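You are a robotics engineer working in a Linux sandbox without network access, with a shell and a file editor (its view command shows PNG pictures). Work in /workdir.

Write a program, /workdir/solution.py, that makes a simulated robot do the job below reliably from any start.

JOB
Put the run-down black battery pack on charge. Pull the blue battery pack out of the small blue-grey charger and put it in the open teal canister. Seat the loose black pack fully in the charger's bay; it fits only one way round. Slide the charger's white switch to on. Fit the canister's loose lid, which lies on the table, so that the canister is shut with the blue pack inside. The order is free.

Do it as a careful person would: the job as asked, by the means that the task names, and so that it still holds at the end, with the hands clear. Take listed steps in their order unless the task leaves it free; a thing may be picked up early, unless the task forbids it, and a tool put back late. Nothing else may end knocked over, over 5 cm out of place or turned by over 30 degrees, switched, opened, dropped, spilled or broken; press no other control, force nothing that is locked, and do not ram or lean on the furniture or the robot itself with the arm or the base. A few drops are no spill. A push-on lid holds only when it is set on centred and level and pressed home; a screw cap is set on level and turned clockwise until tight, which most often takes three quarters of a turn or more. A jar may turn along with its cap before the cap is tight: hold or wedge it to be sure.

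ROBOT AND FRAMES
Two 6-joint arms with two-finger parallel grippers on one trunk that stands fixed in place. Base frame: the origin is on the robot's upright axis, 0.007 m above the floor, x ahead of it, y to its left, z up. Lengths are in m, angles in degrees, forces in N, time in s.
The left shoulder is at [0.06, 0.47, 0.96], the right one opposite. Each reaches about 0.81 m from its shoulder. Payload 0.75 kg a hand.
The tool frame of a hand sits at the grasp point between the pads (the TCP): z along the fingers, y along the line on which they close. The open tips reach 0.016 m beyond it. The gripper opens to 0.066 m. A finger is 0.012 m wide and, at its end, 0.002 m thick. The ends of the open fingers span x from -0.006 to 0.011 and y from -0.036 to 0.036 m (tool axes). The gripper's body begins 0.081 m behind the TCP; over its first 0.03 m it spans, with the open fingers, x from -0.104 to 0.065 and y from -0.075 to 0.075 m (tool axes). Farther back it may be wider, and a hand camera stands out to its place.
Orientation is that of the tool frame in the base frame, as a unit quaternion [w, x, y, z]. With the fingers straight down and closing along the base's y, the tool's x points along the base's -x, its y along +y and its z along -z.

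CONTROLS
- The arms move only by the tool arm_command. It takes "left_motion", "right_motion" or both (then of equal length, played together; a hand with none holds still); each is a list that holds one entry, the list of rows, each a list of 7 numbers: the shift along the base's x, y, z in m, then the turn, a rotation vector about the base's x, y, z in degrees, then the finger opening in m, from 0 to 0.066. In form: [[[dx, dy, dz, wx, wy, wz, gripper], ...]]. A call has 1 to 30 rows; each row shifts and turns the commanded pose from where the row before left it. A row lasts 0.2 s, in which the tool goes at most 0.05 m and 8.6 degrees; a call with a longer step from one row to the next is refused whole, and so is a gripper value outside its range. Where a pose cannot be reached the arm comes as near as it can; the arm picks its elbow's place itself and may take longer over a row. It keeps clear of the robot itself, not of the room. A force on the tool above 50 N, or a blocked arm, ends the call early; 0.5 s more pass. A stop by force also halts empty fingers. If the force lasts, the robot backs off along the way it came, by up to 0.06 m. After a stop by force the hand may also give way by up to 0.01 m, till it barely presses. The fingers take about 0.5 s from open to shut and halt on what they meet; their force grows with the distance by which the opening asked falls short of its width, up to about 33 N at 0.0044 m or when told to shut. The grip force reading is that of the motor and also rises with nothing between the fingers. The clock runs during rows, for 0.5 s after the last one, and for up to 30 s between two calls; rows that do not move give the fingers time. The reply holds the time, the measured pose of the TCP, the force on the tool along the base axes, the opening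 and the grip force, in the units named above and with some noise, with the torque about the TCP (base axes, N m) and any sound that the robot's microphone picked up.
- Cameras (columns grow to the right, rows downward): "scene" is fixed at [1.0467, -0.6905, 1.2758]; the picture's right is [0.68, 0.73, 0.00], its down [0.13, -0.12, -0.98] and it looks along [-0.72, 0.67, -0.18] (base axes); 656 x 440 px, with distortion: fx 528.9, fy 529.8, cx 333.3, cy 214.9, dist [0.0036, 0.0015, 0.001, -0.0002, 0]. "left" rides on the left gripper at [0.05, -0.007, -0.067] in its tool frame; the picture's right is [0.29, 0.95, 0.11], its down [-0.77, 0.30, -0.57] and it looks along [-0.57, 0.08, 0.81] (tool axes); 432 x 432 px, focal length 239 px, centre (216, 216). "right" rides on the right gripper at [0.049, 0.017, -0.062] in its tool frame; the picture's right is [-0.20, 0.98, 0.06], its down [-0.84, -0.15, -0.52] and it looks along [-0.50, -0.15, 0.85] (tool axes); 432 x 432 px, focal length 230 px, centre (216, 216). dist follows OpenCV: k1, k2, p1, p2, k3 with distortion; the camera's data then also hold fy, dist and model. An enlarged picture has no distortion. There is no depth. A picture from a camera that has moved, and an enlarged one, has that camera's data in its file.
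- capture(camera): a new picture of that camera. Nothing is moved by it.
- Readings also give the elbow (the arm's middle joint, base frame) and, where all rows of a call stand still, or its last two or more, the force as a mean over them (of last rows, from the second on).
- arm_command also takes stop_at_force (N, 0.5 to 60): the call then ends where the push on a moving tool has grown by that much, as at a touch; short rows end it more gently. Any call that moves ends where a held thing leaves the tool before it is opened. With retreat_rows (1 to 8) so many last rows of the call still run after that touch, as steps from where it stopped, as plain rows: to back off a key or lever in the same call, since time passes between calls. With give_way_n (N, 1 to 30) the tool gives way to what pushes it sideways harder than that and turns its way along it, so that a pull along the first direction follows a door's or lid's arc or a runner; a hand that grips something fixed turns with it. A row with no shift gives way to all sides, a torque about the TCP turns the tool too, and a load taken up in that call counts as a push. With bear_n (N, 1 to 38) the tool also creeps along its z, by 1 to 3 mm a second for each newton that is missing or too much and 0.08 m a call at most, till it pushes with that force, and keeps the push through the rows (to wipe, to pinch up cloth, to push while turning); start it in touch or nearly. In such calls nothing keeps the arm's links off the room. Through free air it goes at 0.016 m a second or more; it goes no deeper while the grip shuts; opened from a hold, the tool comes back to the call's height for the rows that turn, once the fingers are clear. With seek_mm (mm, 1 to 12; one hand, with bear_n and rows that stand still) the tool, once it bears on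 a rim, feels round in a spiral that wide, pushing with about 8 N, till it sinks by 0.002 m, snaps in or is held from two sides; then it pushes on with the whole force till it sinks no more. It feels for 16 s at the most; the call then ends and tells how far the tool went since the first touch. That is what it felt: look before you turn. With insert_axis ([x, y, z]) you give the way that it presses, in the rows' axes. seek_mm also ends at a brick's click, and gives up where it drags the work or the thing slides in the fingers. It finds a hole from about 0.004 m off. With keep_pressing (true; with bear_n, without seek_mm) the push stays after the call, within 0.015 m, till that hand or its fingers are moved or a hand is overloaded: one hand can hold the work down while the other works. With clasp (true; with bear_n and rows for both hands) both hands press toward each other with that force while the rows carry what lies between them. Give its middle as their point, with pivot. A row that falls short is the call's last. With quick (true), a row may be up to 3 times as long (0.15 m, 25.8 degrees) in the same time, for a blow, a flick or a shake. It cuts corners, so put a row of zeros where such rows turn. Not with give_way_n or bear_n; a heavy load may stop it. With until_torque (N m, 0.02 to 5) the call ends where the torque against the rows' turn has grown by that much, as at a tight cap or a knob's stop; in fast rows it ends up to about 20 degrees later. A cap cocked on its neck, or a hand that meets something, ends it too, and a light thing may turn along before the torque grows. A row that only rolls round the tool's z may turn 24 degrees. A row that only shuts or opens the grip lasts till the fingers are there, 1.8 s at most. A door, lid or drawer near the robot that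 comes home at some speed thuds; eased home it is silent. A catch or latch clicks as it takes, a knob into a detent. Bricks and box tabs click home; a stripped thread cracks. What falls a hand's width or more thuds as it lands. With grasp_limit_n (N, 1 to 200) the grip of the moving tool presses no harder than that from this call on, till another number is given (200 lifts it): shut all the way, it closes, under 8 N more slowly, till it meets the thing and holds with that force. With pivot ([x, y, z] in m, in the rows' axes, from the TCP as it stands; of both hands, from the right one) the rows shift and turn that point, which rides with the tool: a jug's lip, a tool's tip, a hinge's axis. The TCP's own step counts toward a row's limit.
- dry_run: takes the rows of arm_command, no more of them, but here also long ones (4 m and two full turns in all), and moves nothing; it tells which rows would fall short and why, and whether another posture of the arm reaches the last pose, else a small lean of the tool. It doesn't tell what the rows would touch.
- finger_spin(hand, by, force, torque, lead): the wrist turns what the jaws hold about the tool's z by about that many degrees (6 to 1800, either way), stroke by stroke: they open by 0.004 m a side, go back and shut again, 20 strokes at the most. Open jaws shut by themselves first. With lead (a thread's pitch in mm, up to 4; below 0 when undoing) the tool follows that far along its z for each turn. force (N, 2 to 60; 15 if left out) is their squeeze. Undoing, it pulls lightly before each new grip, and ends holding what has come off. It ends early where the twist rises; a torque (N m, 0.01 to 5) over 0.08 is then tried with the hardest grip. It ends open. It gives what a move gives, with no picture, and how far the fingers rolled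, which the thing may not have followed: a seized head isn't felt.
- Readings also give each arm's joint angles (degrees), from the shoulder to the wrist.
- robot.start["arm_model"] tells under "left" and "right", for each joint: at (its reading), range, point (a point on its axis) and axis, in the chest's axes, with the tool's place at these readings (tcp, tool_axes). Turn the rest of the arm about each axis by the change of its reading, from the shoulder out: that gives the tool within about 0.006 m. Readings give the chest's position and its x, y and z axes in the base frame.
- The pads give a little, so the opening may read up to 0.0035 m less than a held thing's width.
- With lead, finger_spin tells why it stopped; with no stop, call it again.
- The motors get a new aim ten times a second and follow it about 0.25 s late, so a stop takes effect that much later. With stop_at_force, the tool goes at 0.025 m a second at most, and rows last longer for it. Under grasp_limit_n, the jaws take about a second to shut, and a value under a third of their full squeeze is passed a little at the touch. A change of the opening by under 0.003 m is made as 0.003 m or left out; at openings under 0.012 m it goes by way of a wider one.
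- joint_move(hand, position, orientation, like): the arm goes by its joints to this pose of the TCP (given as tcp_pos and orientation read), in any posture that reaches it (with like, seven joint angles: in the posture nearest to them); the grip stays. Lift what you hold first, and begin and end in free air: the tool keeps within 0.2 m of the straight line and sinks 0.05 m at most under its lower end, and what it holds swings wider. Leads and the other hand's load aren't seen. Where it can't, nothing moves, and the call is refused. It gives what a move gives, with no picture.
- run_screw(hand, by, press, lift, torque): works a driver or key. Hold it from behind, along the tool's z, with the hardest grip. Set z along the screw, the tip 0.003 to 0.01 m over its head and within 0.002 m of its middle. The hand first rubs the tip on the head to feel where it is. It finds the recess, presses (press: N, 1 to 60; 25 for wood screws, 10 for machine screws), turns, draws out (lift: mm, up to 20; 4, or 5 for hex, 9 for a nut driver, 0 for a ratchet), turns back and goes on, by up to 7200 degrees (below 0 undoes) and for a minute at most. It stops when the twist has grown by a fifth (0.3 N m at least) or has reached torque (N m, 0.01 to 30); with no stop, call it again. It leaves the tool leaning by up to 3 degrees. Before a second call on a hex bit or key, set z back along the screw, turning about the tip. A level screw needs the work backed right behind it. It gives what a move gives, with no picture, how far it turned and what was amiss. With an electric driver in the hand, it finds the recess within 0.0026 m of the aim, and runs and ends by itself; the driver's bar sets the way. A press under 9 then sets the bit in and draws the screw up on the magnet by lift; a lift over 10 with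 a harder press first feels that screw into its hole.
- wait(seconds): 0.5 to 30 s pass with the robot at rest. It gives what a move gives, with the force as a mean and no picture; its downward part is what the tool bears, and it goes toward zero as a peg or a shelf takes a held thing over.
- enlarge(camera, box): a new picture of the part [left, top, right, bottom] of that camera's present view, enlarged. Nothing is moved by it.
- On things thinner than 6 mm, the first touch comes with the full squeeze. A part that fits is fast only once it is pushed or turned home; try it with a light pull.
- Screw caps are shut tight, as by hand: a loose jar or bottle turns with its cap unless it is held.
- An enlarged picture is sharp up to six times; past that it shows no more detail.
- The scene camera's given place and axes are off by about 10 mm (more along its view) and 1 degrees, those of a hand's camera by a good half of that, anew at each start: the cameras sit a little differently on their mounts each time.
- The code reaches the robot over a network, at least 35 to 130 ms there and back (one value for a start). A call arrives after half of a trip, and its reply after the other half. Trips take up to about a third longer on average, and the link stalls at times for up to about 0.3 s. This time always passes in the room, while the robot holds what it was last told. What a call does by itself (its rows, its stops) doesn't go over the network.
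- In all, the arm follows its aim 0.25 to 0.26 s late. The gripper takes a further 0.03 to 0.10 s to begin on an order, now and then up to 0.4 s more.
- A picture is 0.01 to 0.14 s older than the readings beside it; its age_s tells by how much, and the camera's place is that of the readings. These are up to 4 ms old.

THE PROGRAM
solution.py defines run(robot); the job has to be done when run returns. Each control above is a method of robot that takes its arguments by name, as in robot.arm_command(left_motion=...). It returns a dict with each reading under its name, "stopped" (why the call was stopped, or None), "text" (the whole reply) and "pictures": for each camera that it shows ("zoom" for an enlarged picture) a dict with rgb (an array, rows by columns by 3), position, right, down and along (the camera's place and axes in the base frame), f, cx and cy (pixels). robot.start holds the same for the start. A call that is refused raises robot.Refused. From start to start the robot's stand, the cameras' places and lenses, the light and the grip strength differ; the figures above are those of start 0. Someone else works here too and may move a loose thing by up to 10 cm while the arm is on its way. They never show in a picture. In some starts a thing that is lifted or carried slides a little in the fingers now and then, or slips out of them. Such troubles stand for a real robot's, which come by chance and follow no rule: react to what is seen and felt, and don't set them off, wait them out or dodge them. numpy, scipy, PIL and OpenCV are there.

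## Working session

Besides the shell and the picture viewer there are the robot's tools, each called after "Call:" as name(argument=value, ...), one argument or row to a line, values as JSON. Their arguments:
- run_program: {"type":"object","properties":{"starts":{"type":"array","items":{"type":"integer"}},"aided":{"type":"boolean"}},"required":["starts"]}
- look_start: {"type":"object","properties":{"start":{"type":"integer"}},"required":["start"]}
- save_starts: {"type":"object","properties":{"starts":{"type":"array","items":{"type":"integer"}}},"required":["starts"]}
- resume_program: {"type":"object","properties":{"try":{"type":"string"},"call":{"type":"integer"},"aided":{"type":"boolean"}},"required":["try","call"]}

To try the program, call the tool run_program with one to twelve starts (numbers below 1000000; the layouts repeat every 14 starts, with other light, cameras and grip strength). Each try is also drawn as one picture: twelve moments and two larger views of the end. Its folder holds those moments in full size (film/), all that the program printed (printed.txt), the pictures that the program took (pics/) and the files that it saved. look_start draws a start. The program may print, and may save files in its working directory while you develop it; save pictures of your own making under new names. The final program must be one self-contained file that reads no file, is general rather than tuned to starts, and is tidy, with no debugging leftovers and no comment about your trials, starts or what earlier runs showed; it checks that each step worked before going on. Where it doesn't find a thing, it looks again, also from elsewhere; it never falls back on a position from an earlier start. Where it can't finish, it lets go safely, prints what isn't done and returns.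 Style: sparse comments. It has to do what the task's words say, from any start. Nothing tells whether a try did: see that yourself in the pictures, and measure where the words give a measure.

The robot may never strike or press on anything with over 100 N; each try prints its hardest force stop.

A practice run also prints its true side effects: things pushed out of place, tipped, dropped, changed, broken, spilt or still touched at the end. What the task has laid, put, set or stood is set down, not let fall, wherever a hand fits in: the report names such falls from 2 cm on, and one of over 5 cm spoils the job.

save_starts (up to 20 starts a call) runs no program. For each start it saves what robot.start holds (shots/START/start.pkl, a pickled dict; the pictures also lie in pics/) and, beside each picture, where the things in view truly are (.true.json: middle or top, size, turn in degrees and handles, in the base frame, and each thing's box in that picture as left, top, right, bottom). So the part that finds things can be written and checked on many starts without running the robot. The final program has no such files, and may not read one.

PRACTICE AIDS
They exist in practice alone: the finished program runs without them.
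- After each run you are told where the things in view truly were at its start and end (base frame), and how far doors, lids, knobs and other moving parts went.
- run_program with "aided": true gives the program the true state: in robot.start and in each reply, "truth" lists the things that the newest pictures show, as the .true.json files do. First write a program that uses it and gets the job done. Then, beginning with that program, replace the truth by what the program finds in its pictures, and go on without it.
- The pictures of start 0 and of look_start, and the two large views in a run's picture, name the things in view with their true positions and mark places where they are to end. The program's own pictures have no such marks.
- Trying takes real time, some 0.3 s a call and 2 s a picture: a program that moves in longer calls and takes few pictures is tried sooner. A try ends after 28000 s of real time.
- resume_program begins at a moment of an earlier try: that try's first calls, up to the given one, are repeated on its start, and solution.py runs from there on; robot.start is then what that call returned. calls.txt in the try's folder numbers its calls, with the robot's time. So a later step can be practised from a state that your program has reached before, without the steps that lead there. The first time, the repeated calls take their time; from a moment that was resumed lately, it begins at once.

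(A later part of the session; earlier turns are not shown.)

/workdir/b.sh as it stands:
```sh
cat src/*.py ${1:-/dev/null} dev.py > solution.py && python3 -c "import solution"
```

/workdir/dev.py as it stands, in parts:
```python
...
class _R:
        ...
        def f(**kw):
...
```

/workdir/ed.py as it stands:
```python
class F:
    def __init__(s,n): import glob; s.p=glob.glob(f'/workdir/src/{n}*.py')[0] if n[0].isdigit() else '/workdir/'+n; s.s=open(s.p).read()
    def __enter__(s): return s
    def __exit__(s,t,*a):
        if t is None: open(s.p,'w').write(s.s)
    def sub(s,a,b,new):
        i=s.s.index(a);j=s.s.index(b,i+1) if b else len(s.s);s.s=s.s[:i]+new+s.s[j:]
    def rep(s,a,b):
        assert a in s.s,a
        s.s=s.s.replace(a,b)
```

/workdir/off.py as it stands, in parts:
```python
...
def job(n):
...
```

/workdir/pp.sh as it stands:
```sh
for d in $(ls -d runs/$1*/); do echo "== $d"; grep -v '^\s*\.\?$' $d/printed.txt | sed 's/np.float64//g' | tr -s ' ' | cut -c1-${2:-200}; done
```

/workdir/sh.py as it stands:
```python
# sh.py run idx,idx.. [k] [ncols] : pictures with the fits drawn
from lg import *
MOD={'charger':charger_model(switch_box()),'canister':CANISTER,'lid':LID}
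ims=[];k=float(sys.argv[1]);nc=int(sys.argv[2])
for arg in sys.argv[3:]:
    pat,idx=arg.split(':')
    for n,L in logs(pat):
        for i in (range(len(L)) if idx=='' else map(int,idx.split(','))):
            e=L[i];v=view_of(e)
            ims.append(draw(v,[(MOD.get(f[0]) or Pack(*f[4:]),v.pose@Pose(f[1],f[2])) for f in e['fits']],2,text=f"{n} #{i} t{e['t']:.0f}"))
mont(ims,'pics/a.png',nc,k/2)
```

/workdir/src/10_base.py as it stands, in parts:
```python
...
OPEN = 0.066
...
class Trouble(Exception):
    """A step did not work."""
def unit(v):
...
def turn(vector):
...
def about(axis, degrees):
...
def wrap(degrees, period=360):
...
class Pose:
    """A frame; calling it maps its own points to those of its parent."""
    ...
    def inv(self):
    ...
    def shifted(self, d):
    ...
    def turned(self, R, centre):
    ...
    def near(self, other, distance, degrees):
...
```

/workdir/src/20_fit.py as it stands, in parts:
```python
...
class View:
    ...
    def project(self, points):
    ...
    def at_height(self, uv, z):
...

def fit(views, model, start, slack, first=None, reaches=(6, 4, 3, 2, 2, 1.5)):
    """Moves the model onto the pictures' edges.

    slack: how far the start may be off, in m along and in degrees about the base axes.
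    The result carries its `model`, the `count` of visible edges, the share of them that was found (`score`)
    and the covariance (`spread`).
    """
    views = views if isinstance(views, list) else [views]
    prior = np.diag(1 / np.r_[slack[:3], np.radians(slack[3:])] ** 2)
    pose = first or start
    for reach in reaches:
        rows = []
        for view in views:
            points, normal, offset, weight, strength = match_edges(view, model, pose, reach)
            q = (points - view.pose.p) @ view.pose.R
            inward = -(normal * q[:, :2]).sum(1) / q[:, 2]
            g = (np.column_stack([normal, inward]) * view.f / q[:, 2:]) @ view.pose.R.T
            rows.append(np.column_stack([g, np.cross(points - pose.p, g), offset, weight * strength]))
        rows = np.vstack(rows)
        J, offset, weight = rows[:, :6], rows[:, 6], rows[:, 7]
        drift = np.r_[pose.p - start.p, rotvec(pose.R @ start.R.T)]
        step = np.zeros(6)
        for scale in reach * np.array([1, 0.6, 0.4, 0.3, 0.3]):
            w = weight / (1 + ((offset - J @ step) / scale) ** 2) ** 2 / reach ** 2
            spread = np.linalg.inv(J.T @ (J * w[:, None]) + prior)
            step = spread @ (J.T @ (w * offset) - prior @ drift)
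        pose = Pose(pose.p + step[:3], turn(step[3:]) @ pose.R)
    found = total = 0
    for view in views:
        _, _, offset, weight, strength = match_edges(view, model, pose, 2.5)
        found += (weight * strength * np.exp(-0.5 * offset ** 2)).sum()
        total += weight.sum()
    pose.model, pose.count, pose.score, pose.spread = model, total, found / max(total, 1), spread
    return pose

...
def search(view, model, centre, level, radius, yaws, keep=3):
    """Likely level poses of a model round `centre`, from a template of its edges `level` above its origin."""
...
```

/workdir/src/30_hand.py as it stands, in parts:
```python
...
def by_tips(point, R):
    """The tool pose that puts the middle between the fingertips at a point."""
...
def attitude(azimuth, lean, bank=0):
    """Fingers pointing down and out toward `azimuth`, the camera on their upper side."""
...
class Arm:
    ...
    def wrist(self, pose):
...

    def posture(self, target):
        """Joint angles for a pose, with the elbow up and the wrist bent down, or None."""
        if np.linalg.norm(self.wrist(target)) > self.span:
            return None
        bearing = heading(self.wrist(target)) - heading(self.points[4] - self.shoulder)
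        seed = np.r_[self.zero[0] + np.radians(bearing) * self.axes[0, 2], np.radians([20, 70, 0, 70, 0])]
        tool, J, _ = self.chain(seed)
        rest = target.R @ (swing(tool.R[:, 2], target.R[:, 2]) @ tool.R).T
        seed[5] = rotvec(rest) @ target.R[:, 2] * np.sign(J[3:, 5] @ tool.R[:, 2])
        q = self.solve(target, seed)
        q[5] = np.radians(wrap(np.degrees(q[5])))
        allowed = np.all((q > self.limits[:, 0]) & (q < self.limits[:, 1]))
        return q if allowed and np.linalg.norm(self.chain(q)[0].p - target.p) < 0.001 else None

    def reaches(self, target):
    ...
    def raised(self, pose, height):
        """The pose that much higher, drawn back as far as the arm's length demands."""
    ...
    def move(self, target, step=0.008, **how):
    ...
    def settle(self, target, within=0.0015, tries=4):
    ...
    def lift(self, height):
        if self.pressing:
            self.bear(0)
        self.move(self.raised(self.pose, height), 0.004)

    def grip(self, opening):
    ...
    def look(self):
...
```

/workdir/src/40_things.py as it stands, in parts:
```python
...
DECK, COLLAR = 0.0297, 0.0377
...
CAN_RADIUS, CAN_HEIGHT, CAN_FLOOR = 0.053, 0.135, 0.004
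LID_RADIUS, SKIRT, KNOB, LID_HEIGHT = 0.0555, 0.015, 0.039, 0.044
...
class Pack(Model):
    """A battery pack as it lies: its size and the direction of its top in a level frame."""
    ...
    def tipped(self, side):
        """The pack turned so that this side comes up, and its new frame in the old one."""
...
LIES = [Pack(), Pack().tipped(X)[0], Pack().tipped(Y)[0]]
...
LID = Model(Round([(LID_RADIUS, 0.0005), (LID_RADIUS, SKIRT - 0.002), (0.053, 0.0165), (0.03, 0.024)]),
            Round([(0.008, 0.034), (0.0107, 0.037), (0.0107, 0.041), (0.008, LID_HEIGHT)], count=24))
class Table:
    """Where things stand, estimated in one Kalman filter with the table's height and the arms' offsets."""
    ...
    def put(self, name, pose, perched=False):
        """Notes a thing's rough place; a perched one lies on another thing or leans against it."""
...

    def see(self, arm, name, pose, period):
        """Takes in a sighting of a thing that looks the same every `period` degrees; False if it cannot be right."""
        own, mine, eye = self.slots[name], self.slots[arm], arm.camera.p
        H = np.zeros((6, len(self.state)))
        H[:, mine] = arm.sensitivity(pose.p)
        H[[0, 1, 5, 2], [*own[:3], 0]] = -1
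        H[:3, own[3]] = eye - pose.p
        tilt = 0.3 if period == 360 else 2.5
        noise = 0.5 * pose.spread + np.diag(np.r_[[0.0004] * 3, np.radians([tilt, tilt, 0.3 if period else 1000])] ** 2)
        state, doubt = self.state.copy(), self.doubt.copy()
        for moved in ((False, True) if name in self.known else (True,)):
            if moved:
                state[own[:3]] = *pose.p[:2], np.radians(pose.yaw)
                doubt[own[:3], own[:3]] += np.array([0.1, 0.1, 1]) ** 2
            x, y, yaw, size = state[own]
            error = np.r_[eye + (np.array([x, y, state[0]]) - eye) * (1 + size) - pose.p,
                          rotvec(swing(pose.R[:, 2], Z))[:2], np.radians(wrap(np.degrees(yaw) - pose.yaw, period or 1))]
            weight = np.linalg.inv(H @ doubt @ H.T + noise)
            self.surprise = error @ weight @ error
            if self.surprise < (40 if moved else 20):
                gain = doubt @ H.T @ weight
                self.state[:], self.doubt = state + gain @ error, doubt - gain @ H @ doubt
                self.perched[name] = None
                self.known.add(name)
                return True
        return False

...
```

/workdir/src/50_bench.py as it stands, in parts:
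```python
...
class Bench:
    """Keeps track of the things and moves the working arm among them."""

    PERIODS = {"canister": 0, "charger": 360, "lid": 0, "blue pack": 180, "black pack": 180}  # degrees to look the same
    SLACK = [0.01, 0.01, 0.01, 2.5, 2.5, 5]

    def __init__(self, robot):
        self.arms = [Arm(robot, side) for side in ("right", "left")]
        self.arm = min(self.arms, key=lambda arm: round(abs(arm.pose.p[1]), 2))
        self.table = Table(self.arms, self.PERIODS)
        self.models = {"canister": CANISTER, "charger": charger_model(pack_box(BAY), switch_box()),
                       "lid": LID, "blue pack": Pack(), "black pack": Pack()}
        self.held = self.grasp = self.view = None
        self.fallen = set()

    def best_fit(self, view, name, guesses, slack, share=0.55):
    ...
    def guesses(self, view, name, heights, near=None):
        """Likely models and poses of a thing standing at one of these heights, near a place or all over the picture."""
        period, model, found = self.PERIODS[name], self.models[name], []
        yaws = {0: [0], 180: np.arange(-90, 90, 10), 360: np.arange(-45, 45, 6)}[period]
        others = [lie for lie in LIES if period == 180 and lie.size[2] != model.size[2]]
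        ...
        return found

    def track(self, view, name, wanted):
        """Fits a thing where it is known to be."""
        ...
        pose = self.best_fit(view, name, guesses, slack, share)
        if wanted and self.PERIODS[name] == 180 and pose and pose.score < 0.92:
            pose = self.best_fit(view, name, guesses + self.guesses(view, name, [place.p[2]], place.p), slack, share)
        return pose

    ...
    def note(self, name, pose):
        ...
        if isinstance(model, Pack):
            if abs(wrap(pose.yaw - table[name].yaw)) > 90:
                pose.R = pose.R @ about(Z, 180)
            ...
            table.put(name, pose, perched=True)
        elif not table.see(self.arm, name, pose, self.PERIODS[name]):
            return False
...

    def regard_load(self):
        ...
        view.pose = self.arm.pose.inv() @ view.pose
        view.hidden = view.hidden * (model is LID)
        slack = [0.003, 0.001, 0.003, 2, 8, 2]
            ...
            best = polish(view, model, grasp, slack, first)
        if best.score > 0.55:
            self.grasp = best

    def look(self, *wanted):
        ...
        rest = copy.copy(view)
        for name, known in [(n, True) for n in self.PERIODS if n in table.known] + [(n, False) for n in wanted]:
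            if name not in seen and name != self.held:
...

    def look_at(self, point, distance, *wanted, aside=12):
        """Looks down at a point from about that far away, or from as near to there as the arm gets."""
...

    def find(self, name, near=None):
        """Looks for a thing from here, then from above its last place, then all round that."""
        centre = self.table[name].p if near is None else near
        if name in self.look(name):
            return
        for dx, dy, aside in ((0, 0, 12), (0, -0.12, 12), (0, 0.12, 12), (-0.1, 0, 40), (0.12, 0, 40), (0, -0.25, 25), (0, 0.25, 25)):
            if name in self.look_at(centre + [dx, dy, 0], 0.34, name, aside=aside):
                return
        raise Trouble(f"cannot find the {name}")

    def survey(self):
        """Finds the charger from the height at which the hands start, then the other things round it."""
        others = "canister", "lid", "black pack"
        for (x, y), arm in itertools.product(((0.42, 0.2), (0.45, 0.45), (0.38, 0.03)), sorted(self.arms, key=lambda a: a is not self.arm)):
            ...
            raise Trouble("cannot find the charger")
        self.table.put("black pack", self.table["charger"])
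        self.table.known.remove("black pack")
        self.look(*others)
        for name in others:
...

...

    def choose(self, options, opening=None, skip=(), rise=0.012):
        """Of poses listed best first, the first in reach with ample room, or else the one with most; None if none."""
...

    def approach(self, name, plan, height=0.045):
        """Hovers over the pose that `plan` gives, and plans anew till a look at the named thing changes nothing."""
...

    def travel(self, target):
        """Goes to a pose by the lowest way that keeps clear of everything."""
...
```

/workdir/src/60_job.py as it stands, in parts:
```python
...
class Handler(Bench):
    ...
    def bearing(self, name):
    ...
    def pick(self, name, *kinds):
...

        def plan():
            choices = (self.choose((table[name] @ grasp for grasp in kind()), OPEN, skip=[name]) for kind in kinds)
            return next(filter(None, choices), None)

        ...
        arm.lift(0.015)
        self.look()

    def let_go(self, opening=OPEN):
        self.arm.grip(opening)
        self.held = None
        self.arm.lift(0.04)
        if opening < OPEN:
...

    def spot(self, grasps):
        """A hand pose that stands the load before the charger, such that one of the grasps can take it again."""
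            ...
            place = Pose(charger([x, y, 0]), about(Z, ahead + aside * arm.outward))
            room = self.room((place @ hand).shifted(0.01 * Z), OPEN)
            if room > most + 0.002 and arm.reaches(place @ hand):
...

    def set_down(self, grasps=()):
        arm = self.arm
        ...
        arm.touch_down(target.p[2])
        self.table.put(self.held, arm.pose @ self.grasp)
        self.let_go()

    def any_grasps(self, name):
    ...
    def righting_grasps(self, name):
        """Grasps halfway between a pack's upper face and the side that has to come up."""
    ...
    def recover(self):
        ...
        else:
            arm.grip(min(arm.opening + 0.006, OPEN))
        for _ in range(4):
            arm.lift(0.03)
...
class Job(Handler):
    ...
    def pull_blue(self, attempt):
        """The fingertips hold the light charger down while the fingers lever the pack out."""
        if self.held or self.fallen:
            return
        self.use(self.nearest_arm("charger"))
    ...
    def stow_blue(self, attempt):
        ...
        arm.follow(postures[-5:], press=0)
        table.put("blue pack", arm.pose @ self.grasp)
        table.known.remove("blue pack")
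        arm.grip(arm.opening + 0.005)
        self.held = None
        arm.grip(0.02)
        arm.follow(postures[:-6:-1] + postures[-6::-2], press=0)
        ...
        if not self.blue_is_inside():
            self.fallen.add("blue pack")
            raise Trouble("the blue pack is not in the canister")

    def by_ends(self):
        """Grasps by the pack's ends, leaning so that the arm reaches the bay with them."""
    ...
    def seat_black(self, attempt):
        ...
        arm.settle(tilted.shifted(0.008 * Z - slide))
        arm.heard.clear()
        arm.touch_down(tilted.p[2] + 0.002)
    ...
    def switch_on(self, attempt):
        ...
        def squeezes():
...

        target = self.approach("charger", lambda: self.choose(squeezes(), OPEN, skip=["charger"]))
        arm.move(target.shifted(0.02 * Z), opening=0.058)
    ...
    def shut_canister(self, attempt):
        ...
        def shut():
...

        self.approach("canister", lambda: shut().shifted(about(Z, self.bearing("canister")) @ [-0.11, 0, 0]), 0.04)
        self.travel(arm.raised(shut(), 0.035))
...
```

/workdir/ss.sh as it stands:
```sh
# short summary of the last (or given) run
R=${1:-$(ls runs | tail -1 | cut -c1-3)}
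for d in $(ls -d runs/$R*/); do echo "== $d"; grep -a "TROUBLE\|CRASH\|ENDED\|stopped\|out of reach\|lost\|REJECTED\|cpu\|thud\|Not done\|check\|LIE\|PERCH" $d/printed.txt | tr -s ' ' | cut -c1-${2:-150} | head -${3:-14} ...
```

```bash
cd /workdir && python3 - <<'E'
from ed import F
with F('30') as f:
    f.rep('''    def posture(self, target):''','''    def spare(self, pose):
        return self.span - np.linalg.norm(self.wrist(pose))

    def posture(self, target):''')
    f.rep('if np.linalg.norm(self.wrist(target)) > self.span:','if self.spare(target) < 0:')
with F('40') as f:
    f.sub('    def see(','        own, mine','''    def see(self, arm, name, pose):
        """Takes in a sighting; False if it cannot be right."""
''')
    f.rep('''        tilt = 0.3 if period == 360 else 2.5
        noise = 0.5 * pose.spread + np.diag(np.r_[[0.0004] * 3, np.radians([tilt, tilt, 0.3 if period else 1000])] ** 2)
''','''        tilt, spin = 0.3 if name == "charger" else 2.5, 1e4 if name in ("canister", "lid") else 0.3
        noise = 0.5 * pose.spread + np.diag(np.r_[[0.0004] * 3, np.radians([tilt, tilt, spin])] ** 2)
''')
    f.rep('wrap(np.degrees(yaw) - pose.yaw, period or 1)','wrap(np.degrees(yaw) - pose.yaw)')
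with F('50') as f:
    f.sub('    PERIODS =','    SLACK','')
    f.rep('''        self.table = Table(self.arms, self.PERIODS)
''','')
    f.rep('''        self.held = self.grasp = self.view = None
        self.fallen = set()
''','''        self.table = Table(self.arms, self.models)
        self.held = self.grasp = self.view = None
        self.fallen = set()
        self.way_round = {}  # a pack looks alike from both sides, so its yaw is taken to be the one nearer to this
''')
    f.sub('        period, model, found =','    def track(','''        model, found = self.models[name], []
        models, level, yaws, turns, keep = [model], {"canister": CAN_HEIGHT, "lid": SKIRT / 2}.get(name), [0], [0], 2
        if name == "charger":
            level, yaws, turns = DECK, np.arange(-45, 45, 6), [0, 90, 180, 270]
        elif isinstance(model, Pack):
            yaws, keep = np.arange(-90, 90, 10), 6
            if near is not None or name in self.fallen:
                models += [lie for lie in LIES if lie.size[2] != model.size[2]]
        for model, height in itertools.product(models, heights):
            centre = view.at_height(view.c * [1, 0.8] if near is None else view.project(near), height)
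            radius = 0.85 * np.linalg.norm(centre - view.pose.p) if near is None else 0.035
            poses = search(view, model, centre, level or model.size[2], radius, yaws, keep)
            found += [(model, pose @ Pose(R=about(Z, yaw))) for pose in poses for yaw in turns]
        return found

''')
    f.rep('if wanted and self.PERIODS[name] == 180 and pose and pose.score < 0.92:','if wanted and pose and isinstance(pose.model, Pack) and pose.score < 0.92:')
    f.rep('if abs(wrap(pose.yaw - table[name].yaw)) > 90:','if abs(wrap(pose.yaw - self.way_round.get(name, table["charger"].yaw))) > 90:')
    f.rep('table.see(self.arm, name, pose, self.PERIODS[name])','table.see(self.arm, name, pose)')
    f.rep('for n in self.PERIODS if','for n in self.models if')
    f.rep('''        self.table.put("black pack", self.table["charger"])
        self.table.known.remove("black pack")
''','')
    f.sub('    def choose(','    def approach(','''    def choose(self, options, skip=()):
        """Of poses listed best first, the first with ample room and reach, or else the one with most; None if none."""
        most, choice = 0.0, None
        for pose in options:
            room = min(self.room(pose, OPEN, skip), 0.003 + self.arm.spare(pose.shifted(0.012 * Z)))
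            if room > most + 0.002 and self.arm.reaches(pose):
                most, choice = room, pose
                choice.room = room
                if room > 0.014:
                    break
        return choice

''')
    f.sub('    def find(','    def survey(','''    def find(self, name, near=None):
        """Looks for a thing from here, then from above its last place, then all round that."""
        centre = (self.table[name].p if near is None else near) * [1, 1, 0] + self.table.height * Z
        if name in self.look(name):
            return
        for dx, dy, aside in ((0, 0, 12), (0, -0.12, 12), (0, 0.12, 12), (-0.1, 0, 40), (0.12, 0, 40), (0, -0.25, 25), (0, 0.25, 25)):
            if name in self.look_at(centre + [dx, dy, 0], 0.34, name, aside=aside):
                return
            if dy > 0 and name not in ("canister", "charger"):
                self.fallen.add(name)
        raise Trouble(f"cannot find the {name}")

''')
with F('60') as f:
    f.rep('for grasp in kind()), OPEN, skip=[name])','for grasp in kind()), skip=[name])')
    f.rep('self.choose(squeezes(), OPEN, skip=["charger"])','self.choose(squeezes(), skip=["charger"])')
    f.sub('            room = self.room((place @ hand)','    def set_down(','''            here = self.choose([(place @ hand).shifted(0.01 * Z)])
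            if here and here.room > most + 0.002:
                again = self.choose([place @ grasp for grasp in grasps], skip=[self.held]) if grasps else here
                room = min(here.room, again.room) if again else 0
                if room > most + 0.002:
                    most, choice = room, place @ hand
                if room > 0.014:
                    break
        return choice

''')
    f.rep('''        self.table.put(self.held, arm.pose @ self.grasp)
        self.let_go()
''','''        self.leave()
        self.let_go()
''')
    f.rep('''    def let_go(self, opening=OPEN):
        self.arm.grip(opening)
        self.held = None
''','''    def leave(self, lost=False):
        """Notes that the load is no longer held."""
        name, pose, self.held = self.held, self.arm.pose @ self.grasp, None
        self.table.put(name, pose)
        self.way_round[name] = pose.yaw
        if lost:
            self.table.known.remove(name)
            self.fallen.add(name)

    def let_go(self, opening=OPEN):
        self.arm.grip(opening)
''')
    f.sub('''                self.table.put(self.held, arm.pose @ self.grasp)
                self.table.known.remove''','''        else:
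            arm.grip(min''','''                self.leave(lost=True)
''')
    f.sub('        table.put("blue pack", arm.pose','        arm.grip(0.02)','''        arm.grip(arm.opening + 0.005)
        self.leave(lost=True)
''')
    f.rep('''            self.fallen.add("blue pack")
''','')
    f.rep('''        if self.held or self.fallen:
            return''','''        if self.held or "blue pack" in self.fallen:
            return''')
    f.rep('''        self.look()
        view, canister, wall''','''        if not self.view.pose.near(self.arm.camera, 0.02, 10):
            self.look()
        view, canister, wall''')
E
./b.sh
cat > t11.py <<'E'
from off import *
for n in range(14):
    j=job(n);arm=j.arm;name='black pack';out=[]
    def go(label,hand,model,grasps):
        t0=time.time();j.held=name;j.table.known.discard(name);j.models[name]=model;j.grasp=hand.inv();arm.opening=.03
        s=j.spot(grasps());out.append(label+(':none' if s is None else ':%s/%d'%((j.table['charger'].inv()@s@j.grasp).p[:2].round(2),(s@j.grasp).yaw))+' %.1fs'%(time.time()-t0))
    ends=j.by_ends()[0]
    go('flip',Pose(R=about(Z,180))@ends,Pack(),j.by_ends)
    j.models[name]=Pack();go('any',by_tips(.014*Z,attitude(90,25)),Pack(),j.by_ends)
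    for k in (0,1):
        j.models[name]=LIES[1];h=j.righting_grasps(name)[k];m,fr=LIES[1].tipped(-unit(h.R[:,2]*[1,1,0]).round());go('tip%d'%k,fr.inv()@h,m,j.by_ends)
    go('mv',by_tips(.008*Z,attitude(180,25)),LIES[1],lambda:j.righting_grasps(name))
    print(n,*out)
E
python3 t11.py
```

```text
0 flip:[-0.17 -0.02]/-189 0.0s any:[-0.11 -0.09]/-99 0.0s tip0:[-0.17 -0.02]/-189 0.0s tip1:[-0.17 -0.02]/-189 0.0s mv:[-0.17  0.01]/-189 0.1s
1 flip:[-0.11 -0.09]/-174 0.0s any:[-0.11 -0.09]/-84 0.0s tip0:[-0.11 -0.09]/-174 0.0s tip1:[-0.11 -0.09]/-174 0.0s mv:[-0.17 -0.02]/-174 0.1s
2 flip:[-0.11 -0.09]/-169 0.0s any:[-0.11 -0.09]/-79 0.0s tip0:[-0.11 -0.09]/-169 0.0s tip1:[-0.11 -0.09]/-169 0.0s mv:[-0.17 -0.02]/-169 0.1s
3 flip:[-0.17 -0.09]/-166 0.1s any:[-0.11 -0.09]/-76 0.0s tip0:[-0.17 -0.09]/-166 0.1s tip1:[-0.17 -0.09]/-166 0.1s mv:[-0.17 -0.09]/-166 0.1s
4 flip:[-0.11 -0.09]/-180 0.0s any:[-0.11 -0.09]/-90 0.0s tip0:[-0.11 -0.09]/-180 0.0s tip1:[-0.11 -0.09]/-180 0.0s mv:[-0.17 -0.02]/-180 0.1s
5 flip:[-0.2  -0.02]/-142 0.4s any:[-0.14 -0.09]/-102 0.0s tip0:[-0.2  -0.02]/-142 0.4s tip1:[-0.2  -0.02]/-142 0.4s mv:[-0.17 -0.02]/-142 0.5s
6 flip:[-0.11 -0.09]/-178 0.0s any:[-0.11 -0.09]/-88 0.0s tip0:[-0.11 -0.09]/-178 0.0s tip1:[-0.11 -0.09]/-178 0.0s mv:[-0.17 -0.02]/-178 0.1s
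7 flip:[-0.17 -0.02]/-190 0.0s any:[-0.11 -0.09]/-100 0.0s tip0:[-0.17 -0.02]/-190 0.1s tip1:[-0.17 -0.02]/-190 0.1s mv:[-0.17 -0.02]/-190 0.1s
8 flip:[-0.17 -0.02]/-187 0.1s any:[-0.11 -0.09]/-97 0.0s tip0:[-0.17 -0.02]/-187 0.1s tip1:[-0.17 -0.02]/-187 0.1s mv:[-0.17 -0.02]/-187 0.1s
9 flip:[-0.11 -0.09]/-174 0.0s any:[-0.11 -0.09]/-84 0.0s tip0:[-0.11 -0.09]/-174 0.0s tip1:[-0.11 -0.09]/-174 0.0s mv:[-0.17 -0.02]/-174 0.1s
10 flip:[-0.14 -0.09]/-168 0.0s any:[-0.11 -0.09]/-78 0.0s tip0:[-0.14 -0.09]/-168 0.1s tip1:[-0.14 -0.09]/-168 0.1s mv:[-0.17 -0.02]/-168 0.1s
11 flip:[-0.11 -0.09]/-180 0.0s any:[-0.11 -0.09]/-90 0.0s tip0:[-0.11 -0.09]/-180 0.0s tip1:[-0.11 -0.09]/-180 0.0s mv:[-0.17 -0.02]/-180 0.1s
12 flip:[-0.11 -0.09]/-170 0.0s any:[-0.11 -0.09]/-80 0.0s tip0:[-0.11 -0.09]/-170 0.0s tip1:[-0.11 -0.09]/-170 0.0s mv:[-0.17 -0.02]/-170 0.1s
13 flip:[-0.11 -0.09]/-180 0.0s any:[-0.11 -0.09]/-90 0.0s tip0:[-0.11 -0.09]/-180 0.0s tip1:[-0.11 -0.09]/-180 0.0s mv:[-0.17 -0.02]/-180 0.1s
```

Call:
run_program(
  starts=[3,4,5,7],
  aided=true,
)

```text
start 3: the program ran to its end; ended at 273 s after 127 calls; force stops 0; side effects: none; picture: runs/029_start3/film.png
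truly, at the start (base frame, m): battery charger middle [0.594, -0.115, 0.922], turned -86.0 degrees; blue battery pack middle [0.614, -0.114, 0.952], turned -86.0 degrees; canister middle [0.443, 0.035, 0.971], turned -86.0 degrees; black battery pack middle [0.414, -0.192, 0.918], turned -80.0 degrees; charger bay top [0.614, -0.114, 0.937], turned -86.0 degrees; charger switch middle [0.567, -0.129, 0.94], slid to 0.0 (shut 0.0, open 0.014); wooden word sign middle [0.485, 0.64, 0.947], turned -64.0 degrees; battery charger cord middle [0.596, -0.329, 0.915]; battery charger plug middle [0.667, -0.431, 0.943], turned -86.0 degrees
truly, at the end (base frame, m): battery charger middle [0.574, -0.121, 0.922], turned -84.0 degrees; canister middle [0.442, 0.039, 0.971], turned -84.0 degrees; black battery pack middle [0.594, -0.118, 0.952], turned -84.0 degrees; charger bay top [0.594, -0.118, 0.937], turned -84.0 degrees; charger switch middle [0.549, -0.149, 0.94], slid to 0.014 (shut 0.0, open 0.014); wooden word sign middle [0.485, 0.64, 0.947], turned -64.0 degrees; battery charger cord middle [0.587, -0.334, 0.915]; tall metal bird middle [0.784, 0.408, 1.331], turned -107.0 degrees; battery charger plug middle [0.667, -0.431, 0.943], turned -86.0 degrees
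truly, parts that move: charger switch slides from 0 (shut) to 14 (open) mm: 0 at the start, 0 to 14 on the way, 14 at the end; pig spring turns from -25 (shut) to 25 (open) degrees: -0 at the start, -0 to -0 on the way, -0 at the end; yellow pig body turns from -22 (shut) to 22 (open) degrees: 0 at the start, 0 to 0 on the way, 0 at the end
                                                                                                                                                                                                                                                                                                                                                                                                                                                                                                                                                                                                                                                                                                                                                                                                                                                                                                                                                                                                                                                                                                                                                                                                                                                                                                                                                                                                                                                                                                                                                                                                                                                                                                                                                                                                                                                                                                                                                                                                                                                                                                                                        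                                                                                                                                                                                                                                                                                                                                                                                                                                                          .

start 4: the program ran to its end; ended at 231 s after 114 calls; force stops 0; side effects: none; picture: runs/029_start4/film.png
truly, at the start (base frame, m): battery charger middle [0.611, -0.273, 0.918], turned -95.0 degrees; blue battery pack middle [0.631, -0.274, 0.947], turned -95.0 degrees; canister middle [0.485, -0.101, 0.966], turned -95.0 degrees; black battery pack middle [0.44, -0.34, 0.914], turned -110.0 degrees; charger bay top [0.631, -0.274, 0.933], turned -95.0 degrees; charger switch middle [0.582, -0.282, 0.936], slid to 0.0 (shut 0.0, open 0.014)
truly, at the end (base frame, m): battery charger middle [0.6, -0.274, 0.918], turned -95.0 degrees; canister middle [0.485, -0.101, 0.966], turned -95.0 degrees; black battery pack middle [0.619, -0.276, 0.948], turned -95.0 degrees; charger bay top [0.619, -0.276, 0.933], turned -95.0 degrees; charger switch middle [0.569, -0.297, 0.936], slid to 0.014 (shut 0.0, open 0.014); battery charger cord middle [0.573, -0.486, 0.911]
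truly, parts that move: charger switch slides from 0 (shut) to 14 (open) mm: 0 at the start, 0 to 14 on the way, 14 at the end; pig spring turns from -25 (shut) to 25 (open) degrees: -0 at the start, -0 to -0 on the way, -0 at the end; yellow pig body turns from -22 (shut) to 22 (open) degrees: 0 at the start, 0 to 0 on the way, 0 at the end
                                                                                                                                                                                                                                                                                                                                                                                                                                                                                                                                                                                                                                                                                                                                                                                                                                                                                                                                                                                                                                                                                                                                                                                                                                                                                                                                                                                                                                                                                                                                                                                                                                                                                                                                                                                                                                                                                                                                                                                                                                                                                                                                        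                                                                                                                                                                                                                                                                                                                                                                                                                                                          .

start 5: the program ran to its end; ended at 227 s after 110 calls; force stops 1, the hardest at 50 N; side effects: none; picture: runs/029_start5/film.png
truly, at the start (base frame, m): battery charger middle [0.611, 0.121, 0.916], turned -84.0 degrees; blue battery pack middle [0.631, 0.124, 0.945], turned -84.0 degrees; canister middle [0.454, 0.265, 0.964], turned -84.0 degrees; black battery pack middle [0.438, 0.0, 0.912], turned -71.0 degrees; charger bay top [0.631, 0.124, 0.931], turned -84.0 degrees; charger switch middle [0.584, 0.106, 0.934], slid to 0.0 (shut 0.0, open 0.014); lid middle [0.599, 0.345, 0.919], turned -60.0 degrees
truly, at the end (base frame, m): battery charger middle [0.604, 0.124, 0.916], turned -84.0 degrees; canister middle [0.452, 0.266, 0.964], turned -84.0 degrees; black battery pack middle [0.623, 0.126, 0.946], turned -84.0 degrees; charger bay top [0.624, 0.126, 0.931], turned -84.0 degrees; charger switch middle [0.579, 0.095, 0.934], slid to 0.014 (shut 0.0, open 0.014); lid middle [0.452, 0.266, 1.04], turned -71.0 degrees
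truly, parts that move: charger switch slides from 0 (shut) to 14 (open) mm: 0 at the start, 0 to 14 on the way, 14 at the end; yellow pig body turns from -22 (shut) to 22 (open) degrees: 0 at the start, 0 to 0 on the way, 0 at the end
                                                                                                                                                                                                                                                                                                                                                                                                                                                                                                                                                                                                                                                                                                                                                                                                                                                                                                                                                                                                                                                                                                                                                                                                                                                                                                                                                                                                                                                                                                                                                                                                                                                                                                                                                                                                                                                                                                                                                                                                                                                                                                                                                                                                                                                    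                                                                                                                                                                                                                                                                                                                                              .

start 7: the program ran to its end; ended at 252 s after 117 calls; force stops 0; side effects: none; picture: runs/029_start7/film.png
truly, at the start (base frame, m): battery charger middle [0.563, 0.176, 0.925], turned -92.0 degrees; blue battery pack middle [0.583, 0.175, 0.955], turned -92.0 degrees; canister middle [0.428, 0.341, 0.974], turned -92.0 degrees; black battery pack middle [0.365, 0.126, 0.921], turned -84.0 degrees; charger bay top [0.583, 0.175, 0.94], turned -92.0 degrees; charger switch middle [0.534, 0.165, 0.943], slid to 0.0 (shut 0.0, open 0.014)
truly, at the end (base frame, m): battery charger middle [0.558, 0.179, 0.925], turned -91.0 degrees; canister middle [0.428, 0.342, 0.974], turned -91.0 degrees; black battery pack middle [0.578, 0.179, 0.955], turned -92.0 degrees; charger bay top [0.578, 0.179, 0.94], turned -91.0 degrees; charger switch middle [0.529, 0.154, 0.943], slid to 0.014 (shut 0.0, open 0.014); lid middle [0.428, 0.342, 1.049], turned -132.0 degrees
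truly, parts that move: charger switch slides from 0 (shut) to 14 (open) mm: 0 at the start, 0 to 14 on the way, 14 at the end
                                                                                                                                                                                                                                                                                                                                                                                                                                                                                                                                                                                                                                                                                                                                                                                                                                                                                                                                                                                                                                                                                                                                                                                                                                                                                                                                                                                                                                                                                                                                                                                                                                                                                                                                                                                                                                                                                                                                                                                                                                                                                                                                                                                                                                                                                                                                                                 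                                                                                                                                                                                                                                 .
```

```bash
cd /workdir && ./ss.sh "" 170 24
```

```text
== runs/029_start3/
[107|58] check blue_is_inside True
[172|93] check switch_slid 0.014
[273|127] cpu 18.7 pics 22
== runs/029_start4/
[104|51] check blue_is_inside True
[160|82] !! heard: click | stopped in row 5 (right hand): the held thing left the tool; the commanded pose is now the measured one
[167|86] check switch_slid 0.014
[198|99] look#19 canis : HELD lost canis 0.88/10[15 0 -4]
[203|102] look#20 : HELD lost
[231|114] cpu 16.6 pics 21
== runs/029_start5/
[101|49] check blue_is_inside True
[147|74] !! heard: snap | stopped in row 3 (left hand): the force on the tool passed its limit at 50 N (the readings are from after the stop); the commanded pose is now t
[166|87] check switch_slid 0.014
[227|110] cpu 12.0 pics 20
== runs/029_start7/
[90|47] check blue_is_inside True
[141|80] check switch_slid 0.014
[178|92] look#19 canis : HELD lost
[196|96] look#20 canis : HELD lost
[199|98] look#21 canis : HELD lost canis 0.97/0[-5 0 1]
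[221|103] look#22 : HELD lost
[252|117] cpu 14.9 pics 23
```

```bash
cd /workdir; for s in 4 7; do ./pp.sh 029_start$s 150 | sed -n '/STEP shut/,$p'; done; python3 sh.py 0.8 4 029_start4:18,19 029_start7:18,19
```

```text
[167|86] STEP shut_canister
[184|91] look#17 lid : lid 0.93/10[ 8 -5 -4]
[187|93] settle [0 0 1] o42.2 z940.6 L42 F2 [188 5 -45] yaw -54 tilt 0/0 @[ 485 -101 966]
[188|94] grip 0 o19.9 z940.3 L42 F-2 [186 6 -45] yaw -54 tilt 0/0 @[ 485 -101 966]
[190|95] lift 0.015 o19.9 z941.5 L40 F0 [182 1 -45] yaw -54 tilt 1/0 @[ 485 -101 966]
[190|96] look#18 : HELD 0.89 d[ 0.7 -0.1 1.1] r[-0. 2.4 -0. ] tilt 0/1
[198|99] look#19 canis : HELD lost canis 0.88/10[15 0 -4]
[203|102] look#20 : HELD lost
[208|106] settle [1 1 2][0 1 2][0 0 3][-2 1 0] o19.9 z1081.5 L40 F2 [ 2 6 91] yaw -40 tilt 2/0 @[ 485 -101 966]
[210|107] touch_down 7.6 o19.9 z1072.2 L41 F18 [ 1 5 82] yaw -41 tilt 9/0 @[ 485 -101 967]
[211|108] bear 6 o19.9 z1072.0 L41 F20 [ 1 4 83] yaw -41 tilt 9/0 @[ 485 -101 966]
[212|109] !! heard: snap
[212|109] bear 12 o19.9 z1065.1 L40 F20 [ 0 1 75] yaw -40 tilt 1/0 @[ 485 -101 967]
[214|110] bear 0 o19.9 z1064.9 L40 F9 [ 0 1 75] yaw -41 tilt 1/0 @[ 485 -101 967]
[215|111] grip 0.066 o65.9 z1061.2 L39 F8 [ 0 0 76] yaw -41 tilt 0/0 @[ 485 -101 966]
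[218|112] lift 0.04 o65.9 z1098.0 L39 F-10 [ 0 0 76] yaw -41 tilt 0/0 @[ 485 -101 966]
[231|114] cpu 16.6 pics 21
[141|80] STEP shut_canister
[162|84] look#17 lid : lid 0.96/2[-5 1 1]
[165|86] settle [0 0 0] o42.0 z951.7 L30 F6 [176 51 -46] yaw -29 tilt 0/0 @[428 341 974]
[166|87] grip 0 o20.2 z951.0 L30 F4 [176 50 -46] yaw -29 tilt 0/0 @[428 341 974]
[168|88] lift 0.015 o20.2 z963.7 L30 F-11 [175 50 -34] yaw -29 tilt 0/0 @[428 341 974]
[168|89] look#18 : HELD 0.88 d[0.5 0.5 0.3] r[-0.1 -0.3 -0. ] tilt 1/0
[178|92] look#19 canis : HELD lost
[196|96] look#20 canis : HELD lost
[199|98] look#21 canis : HELD lost canis 0.97/0[-5 0 1]
[221|103] look#22 : HELD lost
[226|107] settle [ 1 -2 4][ 0 -2 3][-1 -2 3][-1 -2 3] o19.9 z1094.6 L31 F12 [-4 -5 93] yaw -42 tilt 7/1 @[429 341 974]
[229|109] touch_down -0.0 o20.2 z1074.9 L31 F10 [-1 -1 77] yaw -41 tilt 3/0 @[428 341 974]
[230|110] bear 6 o20.2 z1074.7 L31 F10 [-2 0 77] yaw -41 tilt 2/1 @[428 341 974]
[232|111] !! heard: snap
[232|111] bear 12 o20.2 z1075.6 L31 F12 [-4 1 75] yaw -40 tilt 3/3 @[425 342 976]
[233|112] bear 0 o20.2 z1076.0 L31 F-3 [-5 2 75] yaw -41 tilt 4/3 @[424 343 977]
[234|113] grip 0.066 o66.0 z1075.7 L31 F-3 [ 0 0 75] yaw -41 tilt 0/0 @[428 342 974]
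[237|114] lift 0.04 o66.0 z1113.8 L31 F-9 [ 0 0 75] yaw -41 tilt 0/0 @[428 342 974]
[252|117] cpu 14.9 pics 23
```

View /workdir/pics/a.png

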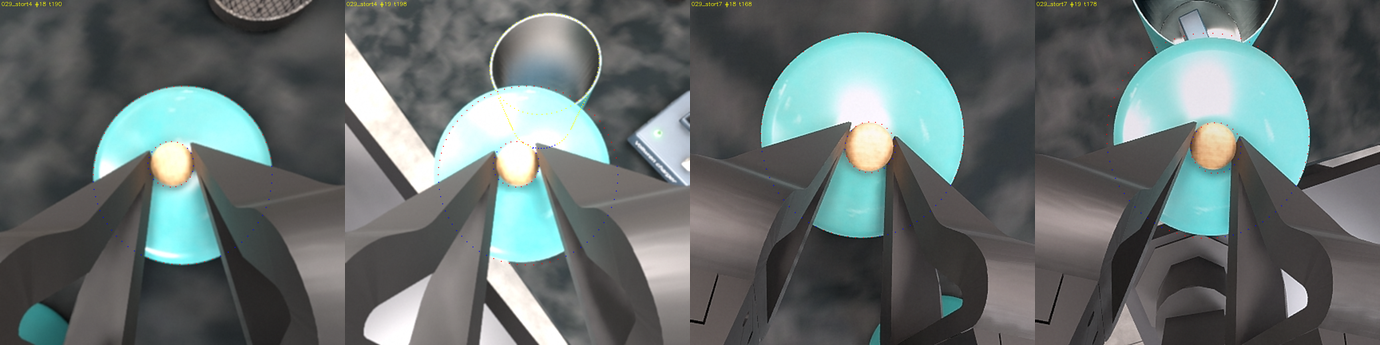

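```bash
cd /workdir && python3 - <<'E'
from ed import F
with F('20') as f:
    f.rep('first=None, reaches=(6, 4, 3, 2, 2, 1.5)):','first=None, pivot=(0, 0, 0), reaches=(6, 4, 3, 2, 2, 1.5)):')
    f.rep("slack: how far the start may be off, in m along and in degrees about the base axes.","slack: how far the start may be off at the model's point `pivot`, in m along and in degrees about the axes.")
    f.rep('np.cross(points - pose.p, g)','np.cross(points - pose(pivot), g)')
    f.rep('np.r_[pose.p - start.p, rotvec','np.r_[pose(pivot) - start(pivot), rotvec')
    f.rep('pose = Pose(pose.p + step[:3], turn(step[3:]) @ pose.R)','pose = pose.turned(turn(step[3:]), pose(pivot)).shifted(step[:3])')
with F('30') as f:
    f.rep('''        self.move(self.raised(self.pose, height), 0.004)
''','''        target = self.raised(self.pose, height)
        for _ in range(2):
            if self.pose.p[2] < target.p[2] - 0.007:
                self.move(target, 0.004)
''')
with F('50') as f:
    f.sub('        view.hidden = view.hidden * (model is LID)','        if best.score > 0.55','''        slack, pivot = np.array([0.002, 0.0005, 0.002, 8, 8, 8]), KNOB * Z
        if model is not LID:
            slack, pivot, view.hidden = np.array([0.003, 0.001, 0.003, 2, 8, 2]), model.middle, 0 * view.hidden
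        best, rng = fit(view, model, grasp, slack, pivot=pivot), np.random.default_rng(0)
        for scale in [0.4] * 10 + [1.3] * 100 + [0.4] * 20:
            if best.score > 0.85:
                break
            base, off = best if scale < 1 else grasp, rng.normal(size=6) * slack * scale
            first = base.turned(turn(np.radians(off[3:])), base(pivot)).shifted(off[:3])
            best = max(best, fit(view, model, grasp, slack, first, pivot), key=lambda f: f.score)
''')
with F('60') as f:
    f.sub('        self.approach("canister", lambda: shut()','        arm.heard.clear()','''        def short_of_it():
            tips = table["canister"].p + about(Z, self.bearing("canister")) @ [-0.1, 0, CAN_HEIGHT + 0.075]
            return by_tips(tips, attitude(self.bearing("canister") + 15 * side, 44))

        self.approach("canister", short_of_it, 0)
        self.travel(arm.raised(shut(), 0.04))
        self.look()
        arm.settle(shut().shifted(0.025 * Z))
''')
E
cat > x_flip.py <<'E'


_seat0 = Job.seat_black
def _seat1(s, attempt):
    if not attempt: s.way_round['black pack'] = s.table['charger'].yaw + 180; s.table.put('black pack', s.table['black pack'] @ Pose(R=about(Z, 180)))
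    return _seat0(s, attempt)
Job.seat_black = _seat1
E
./b.sh x_flip.py
```

```text
(no output)
```

Call:
run_program(
  starts=[4,7],
  aided=true,
)

```text
start 4: the program ran to its end; ended at 278 s after 129 calls; force stops 0; side effects: none; picture: runs/030_start4/film.png
truly, at the start (base frame, m): battery charger middle [0.611, -0.273, 0.918], turned -95.0 degrees; blue battery pack middle [0.631, -0.274, 0.947], turned -95.0 degrees; canister middle [0.485, -0.101, 0.966], turned -95.0 degrees; black battery pack middle [0.44, -0.34, 0.914], turned -110.0 degrees; charger bay top [0.631, -0.274, 0.933], turned -95.0 degrees; charger switch middle [0.582, -0.282, 0.936], slid to 0.0 (shut 0.0, open 0.014)
truly, at the end (base frame, m): battery charger middle [0.601, -0.271, 0.918], turned -95.0 degrees; canister middle [0.483, -0.103, 0.966], turned -95.0 degrees; black battery pack middle [0.62, -0.273, 0.948], turned 85.0 degrees; charger bay top [0.621, -0.272, 0.933], turned -95.0 degrees; charger switch middle [0.571, -0.295, 0.936], slid to 0.014 (shut 0.0, open 0.014); battery charger cord middle [0.576, -0.484, 0.911]
truly, parts that move: charger switch slides from 0 (shut) to 14 (open) mm: 0 at the start, 0 to 14 on the way, 14 at the end; pig spring turns from -25 (shut) to 25 (open) degrees: -0 at the start, -0 to -0 on the way, -0 at the end; yellow pig body turns from -22 (shut) to 22 (open) degrees: 0 at the start, 0 to 0 on the way, 0 at the end
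                                                                                                                                                                                                                                                                                                                                                                                                                                                                                                                                                                                                                                                                                                                                                                                                                                                                                                                                                                                                                                                                                                                                                                                                                                                                                                                                                                                                                                                                                                                                                                                                                                                                                                                                                                                                                                                                                                                                                                                                                                                                                                                                                                                                                                                                                                                                                                                                                                                                                                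                                                                                                  .

start 7: the program ran to its end; ended at 257 s after 118 calls; force stops 0; side effects: none; picture: runs/030_start7/film.png
truly, at the start (base frame, m): battery charger middle [0.563, 0.176, 0.925], turned -92.0 degrees; blue battery pack middle [0.583, 0.175, 0.955], turned -92.0 degrees; canister middle [0.428, 0.341, 0.974], turned -92.0 degrees; black battery pack middle [0.365, 0.126, 0.921], turned -84.0 degrees; charger bay top [0.583, 0.175, 0.94], turned -92.0 degrees; charger switch middle [0.534, 0.165, 0.943], slid to 0.0 (shut 0.0, open 0.014)
truly, at the end (base frame, m): battery charger middle [0.555, 0.179, 0.925], turned -90.0 degrees; canister middle [0.429, 0.342, 0.974], turned -93.0 degrees; black battery pack middle [0.575, 0.179, 0.955], turned 90.0 degrees; charger bay top [0.575, 0.179, 0.94], turned -90.0 degrees; charger switch middle [0.527, 0.153, 0.943], slid to 0.014 (shut 0.0, open 0.014); lid middle [0.429, 0.342, 1.049], turned -130.0 degrees
truly, parts that move: charger switch slides from 0 (shut) to 14 (open) mm: 0 at the start, 0 to 14 on the way, 14 at the end
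                                                                                                                                                                                                                                                                                                                                                                                                                                                                                                                                                                                                                                                                                                                                                                                                                                                                                                                                                                                                                                                                                                                                                                                                                                                                                                                                                                                                                                                                                                                                                                                                                                                                                                                                                                                                                                                                                                                                                                                                                                                                                                                                                                                                                                                                                                                                                                                                                                                                                                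                                                                                                  .
```

```bash
cd /workdir && ./ss.sh "" 170 24; ./pp.sh 030_start7 130 | sed -n '/STEP seat/,/STEP switch/p' | grep -v "grip 0.066\|lift" | head -60
```

```text
== runs/030_start4/
[99|50] check blue_is_inside True
[154|79] !! heard: click | stopped in row 5 (right hand): the held thing left the tool; the commanded pose is now the measured one
[160|83] check switch_slid 0.014
[208|106] TROUBLE the lid does not snap on
[278|129] cpu 16.2 pics 25
== runs/030_start7/
[89|46] check blue_is_inside True
[154|82] check switch_slid 0.014
[257|118] cpu 10.5 pics 23
[89|46] STEP seat_black
[98|49] look#11 black : black 0.99/0[-1 -1 2]
[101|51] settle [0 0 0] o65.7 z934.3 L30 F6 [-194 -58 -4] yaw 8 tilt 0/0 @[561 177 925]
[102|52] grip 0 o45.1 z933.4 L30 F5 [-194 -59 -4] yaw 9 tilt 0/0 @[561 177 925]
[104|54] look#12 : HELD 0.89 d[0. 0. 0.9] r[0. 1.5 0.1] tilt 2/1
[116|57] look#13 charg : HELD 0.99 d[-0.9 0.9 2. ] r[0.3 0.7 0.3] tilt 1/2 charg 0.98/8[-2 -2 2]
[118|59] look#14 charg : HELD 0.91 d[-0.5 -0.2 -0.1] r[ 0.1 -1.4 0.4] tilt 2/3 charg 0.93/1[-2 -2 1]
[119|60] settle [0 0 0] o45.1 z980.0 L36 F1 [20 -1 43] yaw -180 tilt 7/0 @[561 177 925]
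[123|63] touch_down -2.7 o45.1 z971.0 L37 F17 [19 -1 35] yaw -180 tilt 8/0 @[561 177 925]
[124|64] bear 6 o45.1 z971.0 L37 F17 [19 -1 35] yaw -180 tilt 8/0 @[561 177 925]
[126|65] pressmove 6 [-3.7 0.4 -1.1] o45.1 L36.6 F[ 18. -13. 3.] [17 1 33] yaw 179 tilt 8/0 @[557 178 925]
[128|66] pressmove 6 [-5.5 2.5 -0.5] o45.1 L28.3 F[-21. 17. 3.] [21 -1 31] yaw 179 tilt 3/0 @[555 179 925]
[129|67] bear 12 o45.1 z967.9 L28 F16 [21 -1 31] yaw 179 tilt 3/0 @[555 179 925]
[131|68] bear 18 o45.1 z967.9 L28 F21 [20 -1 31] yaw 179 tilt 3/0 @[555 179 925]
[132|69] !! heard: snap
[132|69] bear 24 o45.1 z967.2 L28 F22 [20 -1 30] yaw -180 tilt 0/0 @[555 179 925]
[134|70] bear 0 o45.1 z967.5 L28 F-3 [20 -1 30] yaw -180 tilt 0/0 @[555 179 925]
[138|72] STEP switch_on
```

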